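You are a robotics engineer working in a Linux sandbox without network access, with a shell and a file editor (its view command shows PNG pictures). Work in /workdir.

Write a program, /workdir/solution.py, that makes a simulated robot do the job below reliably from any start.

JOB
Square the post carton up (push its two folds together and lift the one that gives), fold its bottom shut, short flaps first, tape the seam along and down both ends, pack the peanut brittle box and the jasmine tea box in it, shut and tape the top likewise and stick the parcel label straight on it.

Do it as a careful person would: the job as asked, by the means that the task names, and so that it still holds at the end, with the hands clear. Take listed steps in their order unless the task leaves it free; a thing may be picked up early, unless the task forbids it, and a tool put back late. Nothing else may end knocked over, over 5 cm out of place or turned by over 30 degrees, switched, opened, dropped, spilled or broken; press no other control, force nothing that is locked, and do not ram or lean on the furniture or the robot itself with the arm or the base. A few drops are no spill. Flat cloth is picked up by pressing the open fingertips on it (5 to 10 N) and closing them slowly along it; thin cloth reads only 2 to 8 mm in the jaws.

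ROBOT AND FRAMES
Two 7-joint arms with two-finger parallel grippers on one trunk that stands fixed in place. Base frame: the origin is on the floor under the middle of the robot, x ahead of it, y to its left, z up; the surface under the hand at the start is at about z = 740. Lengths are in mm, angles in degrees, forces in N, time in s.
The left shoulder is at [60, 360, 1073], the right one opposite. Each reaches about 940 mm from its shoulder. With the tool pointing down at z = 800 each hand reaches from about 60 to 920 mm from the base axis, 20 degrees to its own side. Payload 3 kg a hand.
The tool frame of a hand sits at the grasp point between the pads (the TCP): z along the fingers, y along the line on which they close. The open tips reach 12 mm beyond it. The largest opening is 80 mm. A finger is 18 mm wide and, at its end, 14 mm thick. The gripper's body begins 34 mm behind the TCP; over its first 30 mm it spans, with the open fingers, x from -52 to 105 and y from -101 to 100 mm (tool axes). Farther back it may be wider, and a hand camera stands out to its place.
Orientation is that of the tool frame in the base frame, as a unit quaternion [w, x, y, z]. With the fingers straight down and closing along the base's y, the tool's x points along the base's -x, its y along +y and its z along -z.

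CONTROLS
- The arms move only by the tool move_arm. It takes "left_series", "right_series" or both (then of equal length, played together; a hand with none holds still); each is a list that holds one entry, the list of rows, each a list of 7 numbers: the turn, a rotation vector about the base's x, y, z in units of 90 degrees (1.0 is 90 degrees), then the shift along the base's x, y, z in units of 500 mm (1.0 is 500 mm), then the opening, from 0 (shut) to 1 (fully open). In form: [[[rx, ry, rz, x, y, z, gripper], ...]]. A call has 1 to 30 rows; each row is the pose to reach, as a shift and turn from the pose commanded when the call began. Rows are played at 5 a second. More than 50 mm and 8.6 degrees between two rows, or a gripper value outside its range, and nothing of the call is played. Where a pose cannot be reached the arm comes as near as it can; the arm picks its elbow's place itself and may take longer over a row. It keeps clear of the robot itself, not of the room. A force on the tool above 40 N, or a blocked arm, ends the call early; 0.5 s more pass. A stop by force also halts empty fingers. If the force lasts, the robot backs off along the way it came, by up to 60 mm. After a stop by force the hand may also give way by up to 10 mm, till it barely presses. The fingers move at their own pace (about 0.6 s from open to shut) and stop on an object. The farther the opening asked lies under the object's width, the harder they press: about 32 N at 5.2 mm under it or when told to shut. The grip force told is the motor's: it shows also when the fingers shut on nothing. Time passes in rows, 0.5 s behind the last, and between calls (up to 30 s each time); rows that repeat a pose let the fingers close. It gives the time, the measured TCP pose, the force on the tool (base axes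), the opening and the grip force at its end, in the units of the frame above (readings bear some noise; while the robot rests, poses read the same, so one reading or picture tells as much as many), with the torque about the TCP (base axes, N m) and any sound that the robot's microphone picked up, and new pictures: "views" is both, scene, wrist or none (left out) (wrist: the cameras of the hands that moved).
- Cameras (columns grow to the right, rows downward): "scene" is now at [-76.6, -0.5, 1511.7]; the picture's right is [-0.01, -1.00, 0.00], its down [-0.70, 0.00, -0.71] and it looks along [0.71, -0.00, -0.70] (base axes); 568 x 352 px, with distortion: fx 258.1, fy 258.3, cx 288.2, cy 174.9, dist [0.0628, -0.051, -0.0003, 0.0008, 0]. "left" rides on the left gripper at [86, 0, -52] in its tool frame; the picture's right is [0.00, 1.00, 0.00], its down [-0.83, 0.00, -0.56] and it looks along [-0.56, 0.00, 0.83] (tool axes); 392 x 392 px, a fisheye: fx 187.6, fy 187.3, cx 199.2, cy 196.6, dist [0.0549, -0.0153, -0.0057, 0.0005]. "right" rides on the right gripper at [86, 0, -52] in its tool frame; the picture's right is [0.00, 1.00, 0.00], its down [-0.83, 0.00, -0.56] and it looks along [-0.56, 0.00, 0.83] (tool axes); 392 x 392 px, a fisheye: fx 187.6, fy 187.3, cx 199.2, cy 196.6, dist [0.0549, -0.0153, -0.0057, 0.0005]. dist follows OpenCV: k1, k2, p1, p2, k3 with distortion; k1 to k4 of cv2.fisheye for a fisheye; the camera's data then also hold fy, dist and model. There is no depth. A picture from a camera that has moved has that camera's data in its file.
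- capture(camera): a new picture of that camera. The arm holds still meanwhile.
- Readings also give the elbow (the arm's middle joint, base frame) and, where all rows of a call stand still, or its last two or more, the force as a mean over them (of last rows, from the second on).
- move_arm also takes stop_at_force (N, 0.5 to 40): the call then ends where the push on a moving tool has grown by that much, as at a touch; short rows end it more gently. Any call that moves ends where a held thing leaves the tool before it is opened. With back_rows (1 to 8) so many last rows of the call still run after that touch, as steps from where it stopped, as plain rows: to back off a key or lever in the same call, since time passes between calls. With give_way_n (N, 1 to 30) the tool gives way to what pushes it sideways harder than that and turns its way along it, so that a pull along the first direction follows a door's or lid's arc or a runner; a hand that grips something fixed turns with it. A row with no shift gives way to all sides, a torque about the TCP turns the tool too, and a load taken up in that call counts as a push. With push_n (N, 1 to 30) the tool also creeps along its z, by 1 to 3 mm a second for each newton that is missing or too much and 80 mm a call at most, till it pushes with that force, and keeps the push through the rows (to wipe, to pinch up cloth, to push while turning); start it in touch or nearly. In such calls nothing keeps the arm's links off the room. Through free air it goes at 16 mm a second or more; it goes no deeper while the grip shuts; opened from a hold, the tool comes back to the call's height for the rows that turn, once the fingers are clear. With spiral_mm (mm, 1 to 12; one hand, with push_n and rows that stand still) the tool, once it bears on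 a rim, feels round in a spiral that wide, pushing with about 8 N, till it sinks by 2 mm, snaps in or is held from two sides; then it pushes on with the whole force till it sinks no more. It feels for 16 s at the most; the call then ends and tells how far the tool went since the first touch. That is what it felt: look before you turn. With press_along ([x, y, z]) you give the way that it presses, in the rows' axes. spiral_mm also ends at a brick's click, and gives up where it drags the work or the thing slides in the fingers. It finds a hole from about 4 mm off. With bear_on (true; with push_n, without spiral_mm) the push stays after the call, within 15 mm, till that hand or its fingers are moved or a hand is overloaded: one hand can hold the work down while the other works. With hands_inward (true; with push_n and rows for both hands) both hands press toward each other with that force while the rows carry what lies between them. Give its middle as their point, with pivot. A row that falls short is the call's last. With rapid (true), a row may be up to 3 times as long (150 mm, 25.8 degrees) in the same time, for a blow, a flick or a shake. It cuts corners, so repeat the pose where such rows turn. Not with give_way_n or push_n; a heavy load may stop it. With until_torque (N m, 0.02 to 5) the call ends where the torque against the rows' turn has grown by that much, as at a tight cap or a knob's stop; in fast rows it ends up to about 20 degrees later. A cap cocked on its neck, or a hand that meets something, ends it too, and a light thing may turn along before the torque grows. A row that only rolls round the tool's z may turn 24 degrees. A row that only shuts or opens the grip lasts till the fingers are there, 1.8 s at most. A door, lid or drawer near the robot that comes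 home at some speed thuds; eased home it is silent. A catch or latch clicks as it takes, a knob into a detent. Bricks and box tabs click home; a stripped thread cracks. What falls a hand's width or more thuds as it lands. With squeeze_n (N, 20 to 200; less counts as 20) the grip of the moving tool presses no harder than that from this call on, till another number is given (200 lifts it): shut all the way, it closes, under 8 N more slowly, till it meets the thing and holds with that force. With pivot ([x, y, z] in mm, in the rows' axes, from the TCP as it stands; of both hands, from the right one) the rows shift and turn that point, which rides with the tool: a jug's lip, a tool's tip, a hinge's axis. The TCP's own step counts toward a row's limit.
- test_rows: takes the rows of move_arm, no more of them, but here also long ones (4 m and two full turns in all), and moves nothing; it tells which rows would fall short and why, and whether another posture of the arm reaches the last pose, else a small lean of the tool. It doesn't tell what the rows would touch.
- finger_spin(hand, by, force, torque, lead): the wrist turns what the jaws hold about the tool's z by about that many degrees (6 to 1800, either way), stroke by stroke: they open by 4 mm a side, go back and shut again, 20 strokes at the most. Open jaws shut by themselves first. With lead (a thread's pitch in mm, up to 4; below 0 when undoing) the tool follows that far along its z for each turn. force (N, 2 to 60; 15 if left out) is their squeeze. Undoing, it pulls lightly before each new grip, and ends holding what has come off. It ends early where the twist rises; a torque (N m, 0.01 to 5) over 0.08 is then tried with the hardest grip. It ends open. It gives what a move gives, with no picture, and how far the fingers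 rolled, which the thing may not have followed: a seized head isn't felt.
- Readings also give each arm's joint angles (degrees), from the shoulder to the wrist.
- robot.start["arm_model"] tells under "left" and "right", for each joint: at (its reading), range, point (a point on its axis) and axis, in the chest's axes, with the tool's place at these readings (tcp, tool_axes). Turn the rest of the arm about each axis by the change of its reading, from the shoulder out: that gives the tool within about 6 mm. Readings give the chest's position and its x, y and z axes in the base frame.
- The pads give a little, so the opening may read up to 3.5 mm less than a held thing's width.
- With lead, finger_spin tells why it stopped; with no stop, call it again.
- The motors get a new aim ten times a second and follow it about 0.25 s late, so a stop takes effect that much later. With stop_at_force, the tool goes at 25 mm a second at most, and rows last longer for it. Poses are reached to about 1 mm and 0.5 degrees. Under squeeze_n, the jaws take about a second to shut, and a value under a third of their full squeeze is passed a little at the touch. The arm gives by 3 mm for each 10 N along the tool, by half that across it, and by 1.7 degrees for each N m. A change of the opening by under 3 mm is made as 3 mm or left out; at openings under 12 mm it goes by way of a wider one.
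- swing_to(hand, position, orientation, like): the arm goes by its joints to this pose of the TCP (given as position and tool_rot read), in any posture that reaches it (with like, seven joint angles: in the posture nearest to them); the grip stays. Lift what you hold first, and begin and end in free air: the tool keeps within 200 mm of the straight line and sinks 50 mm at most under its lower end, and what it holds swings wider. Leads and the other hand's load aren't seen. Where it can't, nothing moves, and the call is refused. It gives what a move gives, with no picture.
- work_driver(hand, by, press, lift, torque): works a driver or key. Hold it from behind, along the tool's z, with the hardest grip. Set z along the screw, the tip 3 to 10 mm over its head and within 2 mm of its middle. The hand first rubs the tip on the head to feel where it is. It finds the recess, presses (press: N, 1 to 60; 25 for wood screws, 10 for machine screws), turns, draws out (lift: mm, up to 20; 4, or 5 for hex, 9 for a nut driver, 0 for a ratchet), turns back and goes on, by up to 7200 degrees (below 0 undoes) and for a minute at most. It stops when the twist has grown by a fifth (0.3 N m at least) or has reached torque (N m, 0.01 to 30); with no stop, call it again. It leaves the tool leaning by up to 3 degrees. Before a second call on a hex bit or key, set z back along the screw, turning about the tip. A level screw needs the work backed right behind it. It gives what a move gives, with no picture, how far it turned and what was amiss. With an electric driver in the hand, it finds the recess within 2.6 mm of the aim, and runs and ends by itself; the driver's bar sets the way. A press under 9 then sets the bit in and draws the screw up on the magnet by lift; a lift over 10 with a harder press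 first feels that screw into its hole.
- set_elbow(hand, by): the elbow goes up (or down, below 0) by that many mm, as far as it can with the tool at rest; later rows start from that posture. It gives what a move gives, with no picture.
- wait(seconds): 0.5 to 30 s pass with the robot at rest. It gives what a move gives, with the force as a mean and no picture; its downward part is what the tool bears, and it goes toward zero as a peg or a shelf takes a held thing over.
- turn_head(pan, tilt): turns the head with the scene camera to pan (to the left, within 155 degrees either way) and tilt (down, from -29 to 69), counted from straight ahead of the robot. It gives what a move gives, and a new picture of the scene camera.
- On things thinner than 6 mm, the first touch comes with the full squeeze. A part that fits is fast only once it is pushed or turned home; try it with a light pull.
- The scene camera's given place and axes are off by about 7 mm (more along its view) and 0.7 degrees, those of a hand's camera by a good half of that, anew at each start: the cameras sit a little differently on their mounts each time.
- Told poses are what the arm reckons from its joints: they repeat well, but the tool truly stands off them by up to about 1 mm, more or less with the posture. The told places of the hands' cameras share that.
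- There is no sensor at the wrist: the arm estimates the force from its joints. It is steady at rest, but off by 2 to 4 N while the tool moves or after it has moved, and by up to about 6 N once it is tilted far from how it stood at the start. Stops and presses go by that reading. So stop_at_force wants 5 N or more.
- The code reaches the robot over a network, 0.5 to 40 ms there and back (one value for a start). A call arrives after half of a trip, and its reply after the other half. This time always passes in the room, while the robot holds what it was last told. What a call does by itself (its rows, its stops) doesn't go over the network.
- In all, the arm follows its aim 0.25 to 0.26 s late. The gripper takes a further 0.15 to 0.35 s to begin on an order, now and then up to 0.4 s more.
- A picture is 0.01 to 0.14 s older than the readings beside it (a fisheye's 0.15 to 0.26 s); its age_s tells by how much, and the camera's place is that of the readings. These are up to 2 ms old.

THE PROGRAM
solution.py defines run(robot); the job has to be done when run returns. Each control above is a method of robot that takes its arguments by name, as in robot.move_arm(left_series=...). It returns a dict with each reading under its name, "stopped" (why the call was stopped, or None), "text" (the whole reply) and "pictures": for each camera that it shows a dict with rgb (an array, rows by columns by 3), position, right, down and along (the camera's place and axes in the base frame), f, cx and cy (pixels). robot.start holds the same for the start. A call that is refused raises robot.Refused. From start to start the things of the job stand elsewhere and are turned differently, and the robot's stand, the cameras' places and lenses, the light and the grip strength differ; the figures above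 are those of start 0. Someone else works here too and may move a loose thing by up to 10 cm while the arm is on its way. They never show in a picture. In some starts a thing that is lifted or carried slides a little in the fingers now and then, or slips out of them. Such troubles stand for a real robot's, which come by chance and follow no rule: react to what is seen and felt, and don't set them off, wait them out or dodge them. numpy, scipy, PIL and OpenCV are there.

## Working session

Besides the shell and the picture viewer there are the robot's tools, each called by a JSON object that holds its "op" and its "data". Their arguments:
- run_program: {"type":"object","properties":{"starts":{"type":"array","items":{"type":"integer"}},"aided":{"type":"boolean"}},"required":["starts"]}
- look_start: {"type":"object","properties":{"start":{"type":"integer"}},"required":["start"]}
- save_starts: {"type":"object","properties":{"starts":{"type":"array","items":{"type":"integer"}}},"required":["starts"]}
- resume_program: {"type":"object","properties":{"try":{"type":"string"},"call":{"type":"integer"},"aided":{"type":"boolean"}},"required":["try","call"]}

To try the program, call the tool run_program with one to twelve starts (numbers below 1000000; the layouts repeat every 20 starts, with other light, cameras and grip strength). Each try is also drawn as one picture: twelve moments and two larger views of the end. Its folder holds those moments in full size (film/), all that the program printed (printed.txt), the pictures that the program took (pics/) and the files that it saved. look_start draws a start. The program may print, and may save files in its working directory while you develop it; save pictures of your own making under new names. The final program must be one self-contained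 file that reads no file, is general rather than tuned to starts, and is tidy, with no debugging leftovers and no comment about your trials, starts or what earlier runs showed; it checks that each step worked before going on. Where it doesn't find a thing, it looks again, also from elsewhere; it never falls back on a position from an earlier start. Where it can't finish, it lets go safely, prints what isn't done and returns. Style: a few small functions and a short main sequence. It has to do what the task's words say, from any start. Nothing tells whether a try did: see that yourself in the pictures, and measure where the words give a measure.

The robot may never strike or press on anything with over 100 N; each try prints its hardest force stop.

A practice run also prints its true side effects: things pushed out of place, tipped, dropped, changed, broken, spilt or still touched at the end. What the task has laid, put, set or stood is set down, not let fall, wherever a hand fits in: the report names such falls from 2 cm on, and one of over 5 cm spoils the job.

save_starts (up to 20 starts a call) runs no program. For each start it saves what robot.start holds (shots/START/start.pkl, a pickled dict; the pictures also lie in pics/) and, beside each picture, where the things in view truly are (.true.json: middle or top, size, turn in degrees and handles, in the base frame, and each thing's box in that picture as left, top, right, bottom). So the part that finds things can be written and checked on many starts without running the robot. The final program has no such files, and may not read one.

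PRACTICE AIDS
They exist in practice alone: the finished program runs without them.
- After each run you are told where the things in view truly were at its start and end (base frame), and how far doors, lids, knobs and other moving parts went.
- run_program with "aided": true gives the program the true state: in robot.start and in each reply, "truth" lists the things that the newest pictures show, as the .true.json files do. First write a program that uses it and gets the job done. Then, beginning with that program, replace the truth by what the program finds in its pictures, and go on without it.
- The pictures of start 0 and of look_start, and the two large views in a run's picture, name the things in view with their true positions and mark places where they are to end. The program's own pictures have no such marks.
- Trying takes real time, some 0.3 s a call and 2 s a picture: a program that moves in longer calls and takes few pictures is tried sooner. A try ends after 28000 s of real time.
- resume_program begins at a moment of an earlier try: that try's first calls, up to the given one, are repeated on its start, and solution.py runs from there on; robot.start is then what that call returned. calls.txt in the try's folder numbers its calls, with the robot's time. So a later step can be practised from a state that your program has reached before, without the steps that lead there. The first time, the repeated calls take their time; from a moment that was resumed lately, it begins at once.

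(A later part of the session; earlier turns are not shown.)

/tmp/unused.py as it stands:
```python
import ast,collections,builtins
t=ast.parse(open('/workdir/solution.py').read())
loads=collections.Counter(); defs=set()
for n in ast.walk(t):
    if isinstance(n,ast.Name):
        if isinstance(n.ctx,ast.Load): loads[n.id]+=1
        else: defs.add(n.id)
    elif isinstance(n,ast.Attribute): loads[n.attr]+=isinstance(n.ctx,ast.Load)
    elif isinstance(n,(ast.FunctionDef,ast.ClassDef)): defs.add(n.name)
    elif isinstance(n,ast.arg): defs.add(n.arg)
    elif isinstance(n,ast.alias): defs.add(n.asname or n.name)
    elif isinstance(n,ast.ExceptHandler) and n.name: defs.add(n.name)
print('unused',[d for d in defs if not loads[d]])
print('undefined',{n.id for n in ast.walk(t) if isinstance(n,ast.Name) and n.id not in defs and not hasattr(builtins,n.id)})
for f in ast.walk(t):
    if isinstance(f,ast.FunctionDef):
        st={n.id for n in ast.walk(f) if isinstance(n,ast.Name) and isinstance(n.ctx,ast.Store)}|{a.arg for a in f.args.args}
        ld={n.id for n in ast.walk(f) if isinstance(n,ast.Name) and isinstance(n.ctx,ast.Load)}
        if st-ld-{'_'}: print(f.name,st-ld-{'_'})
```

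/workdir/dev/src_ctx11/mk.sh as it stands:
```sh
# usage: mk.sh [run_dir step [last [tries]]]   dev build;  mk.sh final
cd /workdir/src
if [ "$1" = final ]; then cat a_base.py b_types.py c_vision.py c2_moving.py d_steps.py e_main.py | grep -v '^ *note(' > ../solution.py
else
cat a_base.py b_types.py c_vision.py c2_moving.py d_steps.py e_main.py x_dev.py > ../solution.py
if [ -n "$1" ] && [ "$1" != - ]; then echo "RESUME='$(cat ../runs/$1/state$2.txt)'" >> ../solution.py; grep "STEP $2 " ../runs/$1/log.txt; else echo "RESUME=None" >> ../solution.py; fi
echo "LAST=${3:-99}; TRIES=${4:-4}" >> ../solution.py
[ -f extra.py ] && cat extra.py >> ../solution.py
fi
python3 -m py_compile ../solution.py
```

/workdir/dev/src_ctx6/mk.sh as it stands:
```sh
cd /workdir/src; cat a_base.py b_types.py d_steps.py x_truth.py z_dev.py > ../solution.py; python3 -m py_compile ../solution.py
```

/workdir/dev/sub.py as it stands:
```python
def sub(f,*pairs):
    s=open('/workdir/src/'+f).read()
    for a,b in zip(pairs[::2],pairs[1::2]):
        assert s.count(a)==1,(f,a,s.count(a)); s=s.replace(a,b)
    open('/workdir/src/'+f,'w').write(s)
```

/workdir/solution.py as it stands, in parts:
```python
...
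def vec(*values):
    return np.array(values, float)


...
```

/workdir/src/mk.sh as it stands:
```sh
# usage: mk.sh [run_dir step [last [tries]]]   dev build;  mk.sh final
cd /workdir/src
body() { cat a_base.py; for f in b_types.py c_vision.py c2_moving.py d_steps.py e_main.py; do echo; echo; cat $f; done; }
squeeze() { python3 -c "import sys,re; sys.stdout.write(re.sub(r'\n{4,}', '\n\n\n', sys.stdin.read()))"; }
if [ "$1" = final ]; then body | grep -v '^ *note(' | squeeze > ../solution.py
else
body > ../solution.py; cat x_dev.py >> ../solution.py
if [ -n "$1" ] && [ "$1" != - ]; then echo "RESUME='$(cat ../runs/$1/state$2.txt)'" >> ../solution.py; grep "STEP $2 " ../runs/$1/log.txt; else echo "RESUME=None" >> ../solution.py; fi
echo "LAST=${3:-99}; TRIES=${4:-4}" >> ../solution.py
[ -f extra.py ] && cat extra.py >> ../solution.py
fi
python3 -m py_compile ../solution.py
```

View /tmp/m.png

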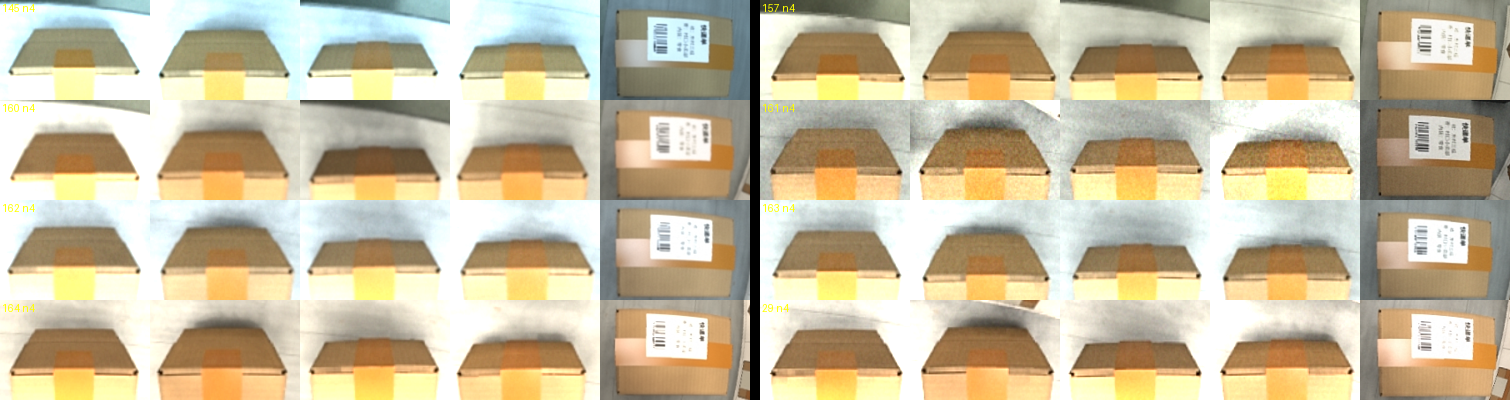

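```bash
cd /workdir; grep -h -B2 -A1 "passed" runs/124*/joints.txt | cut -c1-230; grep "STEP" runs/124_start164/log.txt | tr '\n' ' '; cd src; sh mk.sh final; cd ..; python3 /tmp/unused.py; awk 'length>120{print FILENAME": "FNR": "length}' solution.py; wc solution.py; grep -n "note(" solution.py; cat src/c_vision.py
```

```text
475 move_arm L [1, 24, 17, 127, -155, 18, 63] [577, 162, 831] F[0, 0, -1] w44.1 R [-17, -5, -4, 134, 0, 51, -42] [514, -545, 1009] F[0, 0, -2] w49.8  
476 move_arm L [2, 28, 15, 120, -152, 15, 59] [611, 154, 831] F[0, 0, 0] w44.1 R [-17, -5, -4, 134, 0, 51, -42] [514, -544, 1009] F[0, 0, -2] w49.8  
477 move_arm L [1, 27, 16, 120, -152, 15, 60] [614, 154, 838] F[1, 0, 0] w0.4 R [-17, -5, -4, 134, 0, 51, -42] [514, -544, 1009] F[-1, 0, -1] w49.8 stopped in row 1 (left hand): the force on the tool passed i 
479 move_arm L [2, 17, 13, 125, -145, 8, 54] [594, 158, 901] F[0, 0, 0] w0.4 R [-17, -5, -4, 134, 0, 51, -42] [514, -544, 1009] F[-1, -2, 0] w49.8  
#0 STEP 0 look round #32 STEP 1 move the gun out of the way #34 STEP 2 make room for the work #40 STEP 3 square the carton up #79 STEP 4 stand it bottom up #96 STEP 5 shut and tape the bottom #210 STEP 6 roll the carton onto its end #229 STEP 7 stand it upright #245 STEP 8 spread its flaps #259 STEP 9 pack the peanut brittle box #288 STEP 10 pack the jasmine tea box #316 STEP 11 raise the flaps #331 STEP 12 turn the carton for taping #348 STEP 13 shut and tape the top #465 STEP 14 put the gun back #469 STEP 15 take the label #484 STEP 16 stick it on #505 STEP 17 press it down #544 STEP 18 clear the hands unused ['__init__', '_', 'run']
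undefined set()
solution.py: 759: 121
 1532  9434 73276 solution.py
# ---------------------------------------------------------------- shapes
# A shape is an array of blocks; a block is a corner and the three edges that leave it.

CORNERS = np.array([(1, *corner) for corner in product((0, 1), repeat=3)], float)
EDGES = np.array([(1, *np.roll((t, *ends), k)) for k in range(3) for ends in product((0, 1), repeat=2)
                  for t in np.linspace(0.03, 0.97, 16)])


def block(middle, size, yaw=0):
    edges = (turn(Z, yaw) * size).T
    return np.array([[middle - edges.sum(axis=0) / 2, *edges]])


def placed(shape, x, y, yaw):
    shape = shape @ turn(Z, yaw).T
    shape[:, 0] += x, y, TABLE
    return shape


def tube(skew, upper=(0, 0, 0, 0), lower=(0, 0, 0, 0)):
    """The carton about its middle, with its walls along z. Its flaps are folded in by these angles."""
    slant = heading(skew)[0]
    walls = ((X, Y, slant * WIDTH / 2), (X, -Y, -slant * WIDTH / 2),
             (slant, np.cross(Z, slant), -X * LENGTH / 2), (slant, np.cross(slant, Z), X * LENGTH / 2))
    blocks = []
    for k, (way, outward, middle) in enumerate(walls):
        span, height = (LENGTH, DEPTH) if k < 2 else (WIDTH, DEPTH - 2 * SHORT_DROP)
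        blocks.append([middle - way * span / 2 - Z * height / 2, way * span, outward * BOARD, Z * height])
        for up, angle in (Z, upper[k]), (-Z, lower[k]):
            face, width = outward * cos(angle) + up * sin(angle), span - 2 * BOARD
            corner = middle + (outward - face) * BOARD / 2 + up * height / 2 - way * width / 2
            blocks.append([corner, way * width, face * BOARD, (up * cos(angle) - outward * sin(angle)) * FLAP])
    return np.array(blocks)


def lying_shape(x, y, yaw, skew):
    """The carton on a long wall; with little skew it is flat."""
    shape = tube(skew) @ np.array([-Y, Z, -X])
    shape[:, 0, 2] += WIDTH / 2 * sin(skew) + BOARD
    return placed(shape, x, y, yaw)


def standing_shape(hinge, x, y, yaw, skew, *flaps):
    shape = tube(skew, flaps, [0 if hinge > TABLE + DEPTH + 20 else 90] * 4)
    shape[:, 0, 2] += hinge - TABLE - DEPTH / 2
    return placed(shape, x, y, yaw)


def on_end_shape(x, y, yaw, *flaps):
    """The carton on a short wall, its open end toward the robot."""
    shape = tube(90, flaps, [90] * 4) @ np.array([Z, Y, -X])
    shape[:, 0, 2] += LENGTH / 2 + BOARD
    return placed(shape, x, y, yaw)


Kind = namedtuple("Kind", "size blocks colour yaws")
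PEANUT, TEA, GUN, LABEL = "peanut brittle box", "jasmine tea box", "tape gun", "parcel label"
KINDS = {
    PEANUT: Kind((110, 52, 36), block(Z * 18, (110, 52, 36)), "yellow", range(0, 180, 10)),
    TEA: Kind((80, 50, 40), block(Z * 20, (80, 50, 40)), "green", range(0, 180, 10)),
    GUN: Kind((306, 124, 58), np.vstack([block(vec(-89, -17, 29), (128, 22, 30))] + [
        block(vec(34, 10, 47), (102, 27.3, 20), yaw) for yaw in range(0, 180, 30)]), "gun", range(-180, 180, 10)),
    LABEL: Kind((114, 76, 75), block(Z * 75, (114, 76, 0.2)), "white", range(-60, 61, 10)),
}


# ---------------------------------------------------------------- finding shapes in pictures

def project(picture, points):
    x, y, z = np.moveaxis((points - picture["position"]) @ picture["axes"].T, -1, 0)
    k = picture["dist"]
    if picture["model"] == "fisheye":
        radius = np.hypot(x, y) + 1e-9
        angle = np.arctan2(radius, z)
        scale = np.polyval([*k[::-1], 1], np.minimum(angle, 1.4) ** 2) * angle / radius
    else:
        scale = np.polyval([k[4], k[1], k[0], 1], np.minimum((x ** 2 + y ** 2) / z ** 2, 2)) / z
    return np.float32(x * scale * picture["f"] + picture["cx"]), np.float32(y * scale * picture["fy"] + picture["cy"])


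def colours_at(picture, points):
    return cv2.remap(np.float32(picture["rgb"]), *project(picture, points), cv2.INTER_LINEAR)


def grid(xs, ys, z=TABLE):
    return np.stack(np.meshgrid(xs, ys, [z]), -1)[:, :, 0]


def remounted(picture, error):
    """The picture with its camera shifted along and turned about its own axes."""
    axes = Rotation.from_rotvec(-np.radians(error[3:])).as_matrix() @ picture["axes"]
    return dict(picture, position=picture["position"] + error[:3] @ picture["axes"], axes=axes)


def table_grey(picture):
    """The commonest hue on the table is that of its grey top; warm hues, like the card's, count less."""
    rgb = cv2.blur(colours_at(picture, grid(np.arange(520, 760, 4), np.arange(-750, 350, 4))), (3, 3)).reshape(-1, 3)
    rgb = rgb[rgb.min(axis=1) > 40]
    hues = np.log(rgb[:, ::2] / rgb[:, 1:2])
    grey = max(hues[::50], key=lambda hue: np.sum(norm(hues - hue, axis=1) < 0.05) * np.exp(2 * (hue[1] - hue[0])))
    return np.median(rgb[norm(hues - grey, axis=1) < 0.05], axis=0)


def coloured(rgb, colour):
    """Marks the pixels of a colour; the table's grey is 1."""
    r, g, b = np.moveaxis(rgb + 0.02, -1, 0)
    warmth = (r - b) / (r + b)
    hue = (g - b) / np.maximum(r - b, 0.01)                 # glare leaves it as it is
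    return {"card": (warmth > 0.14) & (g > 0.55 * r) & (r > 0.08), "gun": (warmth > 0.15) & (g < 0.71 * r) & (r > 0.15),
            "yellow": (warmth > 0.12) & (hue > 0.6) & (r > 0.5), "green": (g > 1.12 * r) & (g > 1.1 * b),
            "white": (b > np.clip(0.8 * b.max(), 1.1, 1.3)) & (abs(warmth) < 0.2)}[colour]


def square(reach, pitch):
    return np.ones([int(reach / pitch) * 2 + 1] * 2)


class Plan:
    """The part of a picture round a shape, laid out on a level plane, with the pixels of one colour marked."""

    def __init__(self, picture, shape, colour, margin, pitch):
        corners = (CORNERS @ shape).reshape(-1, 3)
        self.picture, self.pitch, self.origin = picture, pitch, Z * corners[:, 2].mean()
        seen = self.pixels(corners) * pitch
        low, high = seen.min(axis=0) - margin, seen.max(axis=0) + margin
        self.origin[:2] = low
        xs, ys = (np.arange(start, stop, pitch) for start, stop in zip(low, high))
        self.rgb = colours_at(picture, grid(xs, ys, self.origin[2]))
        self.mask = self.marked(colour)
        if colour != "card":                    # fills the print in
            self.mask = cv2.morphologyEx(self.mask, cv2.MORPH_CLOSE, square(7, pitch))
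        if colour == "yellow" and corners[:, 2].min() < TABLE + 1:      # in glare or shade it looks like card
            self.mask |= cv2.dilate(self.mask, square(18, pitch)) & self.marked("card")

    def marked(self, colour):
        return cv2.medianBlur(np.uint8(coloured(self.rgb, colour)), 3)

    def pixels(self, points):
        eye = self.picture["position"]
        rays = points - eye
        on_plane = eye + rays * (self.origin[2] - eye[2]) / np.minimum(rays[..., 2:], -20)
        return (on_plane - self.origin)[..., :2] / self.pitch

    def cover(self, shape):
        image = np.zeros_like(self.mask)
        for corners in self.pixels(CORNERS @ shape):
            cv2.fillConvexPoly(image, cv2.convexHull(np.int32(corners * 16)), 1, shift=4)
        return image

    def mismatch(self, shape):
        """The area in which a shape and the marked pixels differ."""
        return np.sum(self.cover(shape) != self.mask) * self.pitch ** 2

    def depth(self, mask):
        """How far each pixel lies inside a mask, in mm."""
        inside, outside = (np.minimum(cv2.distanceTransform(m, cv2.DIST_L2, 5), 500) for m in (mask, 1 - mask))
        return cv2.GaussianBlur(inside - outside, (0, 0), 1) * self.pitch

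    def sample(self, image, points):
        return map_coordinates(image, self.pixels(points).T[::-1], output=float, order=1, mode="nearest")

    def outline(self, shape):
        """Which points of a shape's edges make its outline, less those that the left hand may hide."""
        points = (EDGES @ shape).reshape(-1, 3)
        long_enough = np.repeat(norm(shape[:, 1:], axis=2) > 10, len(EDGES) // 3)
        in_sight = norm(points - self.picture["left hand"], axis=1) > 100
        cover = cv2.morphologyEx(self.cover(shape), cv2.MORPH_CLOSE, square(5, self.pitch))
        return long_enough & in_sight & (self.sample(self.depth(cover), points) < 1.6 * self.pitch)


def search(plan, shape, guess, yaws):
    """The values (x, y, yaw, ...) at which a shape matches the marked pixels best."""
    best = -1, guess
    for yaw in yaws:
        cover = plan.cover(shape(*guess[:2], yaw, *guess[3:]))
        x, y, w, h = cv2.boundingRect(cv2.dilate(cover, np.ones((9, 9))))
        scores = cv2.matchTemplate(np.float32(plan.mask), np.float32(cover[y:y + h, x:x + w]), cv2.TM_CCOEFF_NORMED)
        _, score, _, (u, v) = cv2.minMaxLoc(scores)
        if score > best[0]:
            best = score, vec(guess[0] + (u - x) * plan.pitch, guess[1] + (v - y) * plan.pitch, yaw, *guess[3:])
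    return best[1]


def fit(plans, shape_in, guess, spread):
    """Fits a shape's outline to the marked pixels. Returns its values and the share of the outline that agrees."""
    depths = [plan.depth(plan.mask) for plan in plans]
    guess, spread = np.r_[guess, 0], np.r_[spread, 0.5]         # the last value is the margin that blur adds
    values = guess

    def misses(values):
        return np.concatenate([plan.sample(depth, (EDGES @ shape_in(plan, values[:-1])).reshape(-1, 3)[outline])
                               for plan, depth, outline in zip(plans, depths, outlines)]) - values[-1]

    for reach in vec(8, 4, 2, 1.5) * plans[0].pitch:
        outlines = [plan.outline(shape_in(plan, values[:-1])) for plan in plans]
        values = least_squares(lambda v: np.r_[np.tanh(misses(v) / reach) * reach, 3 * (v - guess) / spread],
                               values, x_scale=spread, ftol=1e-4, max_nfev=25).x
    return values[:-1], np.mean(abs(misses(values)) < 2 * reach)


def locate(picture, shape, colour, guess, spread, reach, yaws):
    """Looks for a shape within reach of a guess. Returns its values and the share of its outline that agrees."""
    pitch = np.clip(norm(picture["position"] - (*guess[:2], TABLE)) / picture["f"] * 0.65, 1, 3)
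    for margin in reach, 50:
        guess = search(Plan(picture, shape(*guess), colour, margin, 3.5), shape, guess, yaws)
        plan = Plan(picture, shape(*guess), colour, 70, pitch)
        for k in np.flatnonzero(spread[3:] >= 10) + 3:       # folds that may stand at any angle
            angles = guess[k] + np.arange(-90, 91, 10)
            guess = min((np.r_[guess[:k], angle, guess[k + 1:]] for angle in angles if -70 < angle < 100),
                        key=lambda values: plan.mismatch(shape(*values)) + 15 * abs(values[k] - guess[k]))
    return fit([plan], lambda _, values: shape(*values), guess, spread)


def calibrate(pictures, flat, spread):
    """Fits a camera's mount to its pictures of the flat carton. Returns the mount, the carton and the agreement."""
    def as_seen(plan, values):
        told, true = plan.picture, remounted(plan.picture, values[4:])
        shape = lying_shape(*values[:4])
        shape[:, 0] -= true["position"]
        shape = shape @ true["axes"].T @ told["axes"]
        shape[:, 0] += told["position"]
        return shape

    pitch = 1.25 if pictures[0]["model"] == "fisheye" else 3
    plans = [Plan(picture, lying_shape(*flat), "card", 60, pitch) for picture in pictures]
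    values, share = fit(plans, as_seen, np.r_[flat, np.zeros(6)], spread)
    return values[4:], values[:4], share


def edge_across(picture, xs, ys, levels):
    """The line (slope, x at y = 0) across the table on which the brightness rises most clearly between two levels."""
    def rises(slope):
        points = grid(xs, ys)
        points[..., 0] += (points[..., 1] - ys.mean()) * slope
        blue = np.clip(colours_at(picture, points)[..., 2], *levels)
        return (blue[:, 4:] - blue[:, :-4]).mean(axis=0)

    slope = max(np.arange(-0.45, 0.46, 0.015), key=lambda slope: rises(slope).max())
    return vec(slope, xs[rises(slope).argmax() + 2] - ys.mean() * slope)
```

```bash
cd /workdir; for d in runs/124* runs/121*; do n=$(grep " pinched" $d/log.txt | head -1 | sed 's/#\([0-9]*\).*/\1/'); [ -z "$n" ] && continue; echo -n "$d "; awk -v n=$n '$1>=n-2 && $1<=n-1' $d/joints.txt | sed 's/ R .*//; s/move_arm L \[[^]]*\]//' | tr '\n' ' '; grep " see white" $d/log.txt | sed -n 2p | cut -c22-; done; sed -n 759p solution.py
```

```text
runs/124_start145 504  [708, 182, 831] F[1, -1, 1] w43.7 505  [711, 181, 837] F[6, -3, 10] w0.8  [752.1 163.5 -22.4] 1.00 [ 752.  164. -112.]
runs/124_start157 531  [619, 2, 831] F[-3, -2, 1] w43.9 532  [619, 0, 840] F[-6, 1, 17] w0.7  [663.2  19.3  21.3] 1.00 [662.  17. -69.]
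runs/124_start160 513  [742, 148, 831] F[0, 0, 0] w43.9 514  [744, 147, 841] F[1, 0, 13] w0.4  [789.8 156.5   9.1] 1.00 [789. 157. -81.]
runs/124_start161 496  [594, -10, 831] F[-2, 2, 2] w43.9 497  [596, -11, 838] F[0, 3, 10] w0.8  [640.    2.5  17.2] 1.00 [639.   0. -73.]
runs/124_start162 540  [619, 30, 831] F[-1, 1, -1] w44.0 541  [620, 29, 840] F[-3, 4, 16] w0.4  [667.4  30.8   0.5] 1.00 [667.  30. -90.]
runs/124_start163 478  [637, 119, 831] F[1, 0, 0] w44.0 479  [639, 118, 838] F[3, 0, 12] w0.2  [680.8 100.2 -23.2] 0.99 [ 679.  101. -113.]
runs/124_start164 476  [611, 154, 831] F[0, 0, 0] w44.1 477  [614, 154, 838] F[1, 0, 0] w0.4  [657.7 143.7 -13.2] 1.00 [ 656.  145. -103.]
runs/124_start29 551  [535, 139, 831] F[-2, 0, -1] w43.7 552  [534, 138, 835] F[-8, 0, 8] w2.7  [583.2 135.2  -4.1] 0.86 [584. 135. -94.]
runs/121_start151 484  [738, 22, 831] F[-1, 0, -1] w44.0 485  [741, 23, 838] F[3, 3, 9] w0.4  [784.1  34.9  15.1] 1.00 [783.  34. -75.]
runs/121_start152 480  [738, 114, 832] F[0, -2, 1] w44.1 481  [741, 115, 838] F[7, -1, 9] w0.6  [784.4 122.8   9.7] 1.00 [785. 123. -80.]
runs/121_start153 496  [651, -27, 831] F[2, 0, -1] w43.9 497  [650, -29, 841] F[-3, 2, 16] w0.5  [695.3 -10.8  21.1] 1.00 [695. -13. -69.]
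runs/121_start154 504  [621, -19, 831] F[2, 0, 2] w43.9 505  [623, -20, 838] F[3, 2, 15] w0.5  [668.5 -19.2   0.3] 1.00 [667. -20. -90.]
runs/121_start155 514  [683, -25, 832] F[0, -2, 1] w43.9 515  [684, -26, 839] F[0, -3, 10] w1.0  [729.6 -16.6  11. ] 1.00 [728. -17. -79.]
runs/121_start156 508  [718, 79, 831] F[1, -1, -1] w44.0 509  [719, 78, 836] F[-2, 0, 3] w1.6  [766.3  79.6  -0.3] 1.00 [767.  80. -90.]
runs/121_start158 494  [491, 152, 831] F[0, 3, -1] w44.1 495  [492, 152, 837] F[-2, 6, 16] w0.6  [534.2 171.3  25. ] 1.00 [532. 170. -65.]
runs/121_start159 530  [672, 29, 832] F[-1, 0, 0] w44.1 531  [672, 27, 839] F[-1, -3, 13] w1.2  [719.6  29.2   0.2] 1.00 [717.  30. -90.]
runs/121_start161 524  [594, -11, 831] F[-2, 1, 0] w43.9 525  [597, -10, 837] F[0, 6, 12] w0.6  [639.9   2.3  17.3] 1.00 [639.   0. -73.]
runs/121_start162 627  [618, 30, 831] F[-2, 2, 0] w44.0 628  [620, 29, 840] F[-1, 2, 15] w0.6  [665.9  30.3   0.2] 1.00 [667.  30. -90.]
        spread = np.r_[30, 30, 10, vec(3, 10, 10, 10, 10) / (5 if min(box.flaps[:2]) > 75 else 1)]    # shut, it is stiff
```

```bash
cd /workdir/dev; python3 - <<'E'
from sub import sub
sub('c2_moving.py','''        spread = np.r_[30, 30, 10, vec(3, 10, 10, 10, 10) / (5 if min(box.flaps[:2]) > 75 else 1)]    # shut, it is stiff
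''','''        stiffness = 5 if min(box.flaps[:2]) > 75 else 1
        spread = np.r_[30, 30, 10, vec(3, 10, 10, 10, 10) / stiffness]
''')
E
cd ../src; sh mk.sh final; cd ..; awk 'length>120' solution.py; cp solution.py dev/final_125.py
```

```text
(no output)
```

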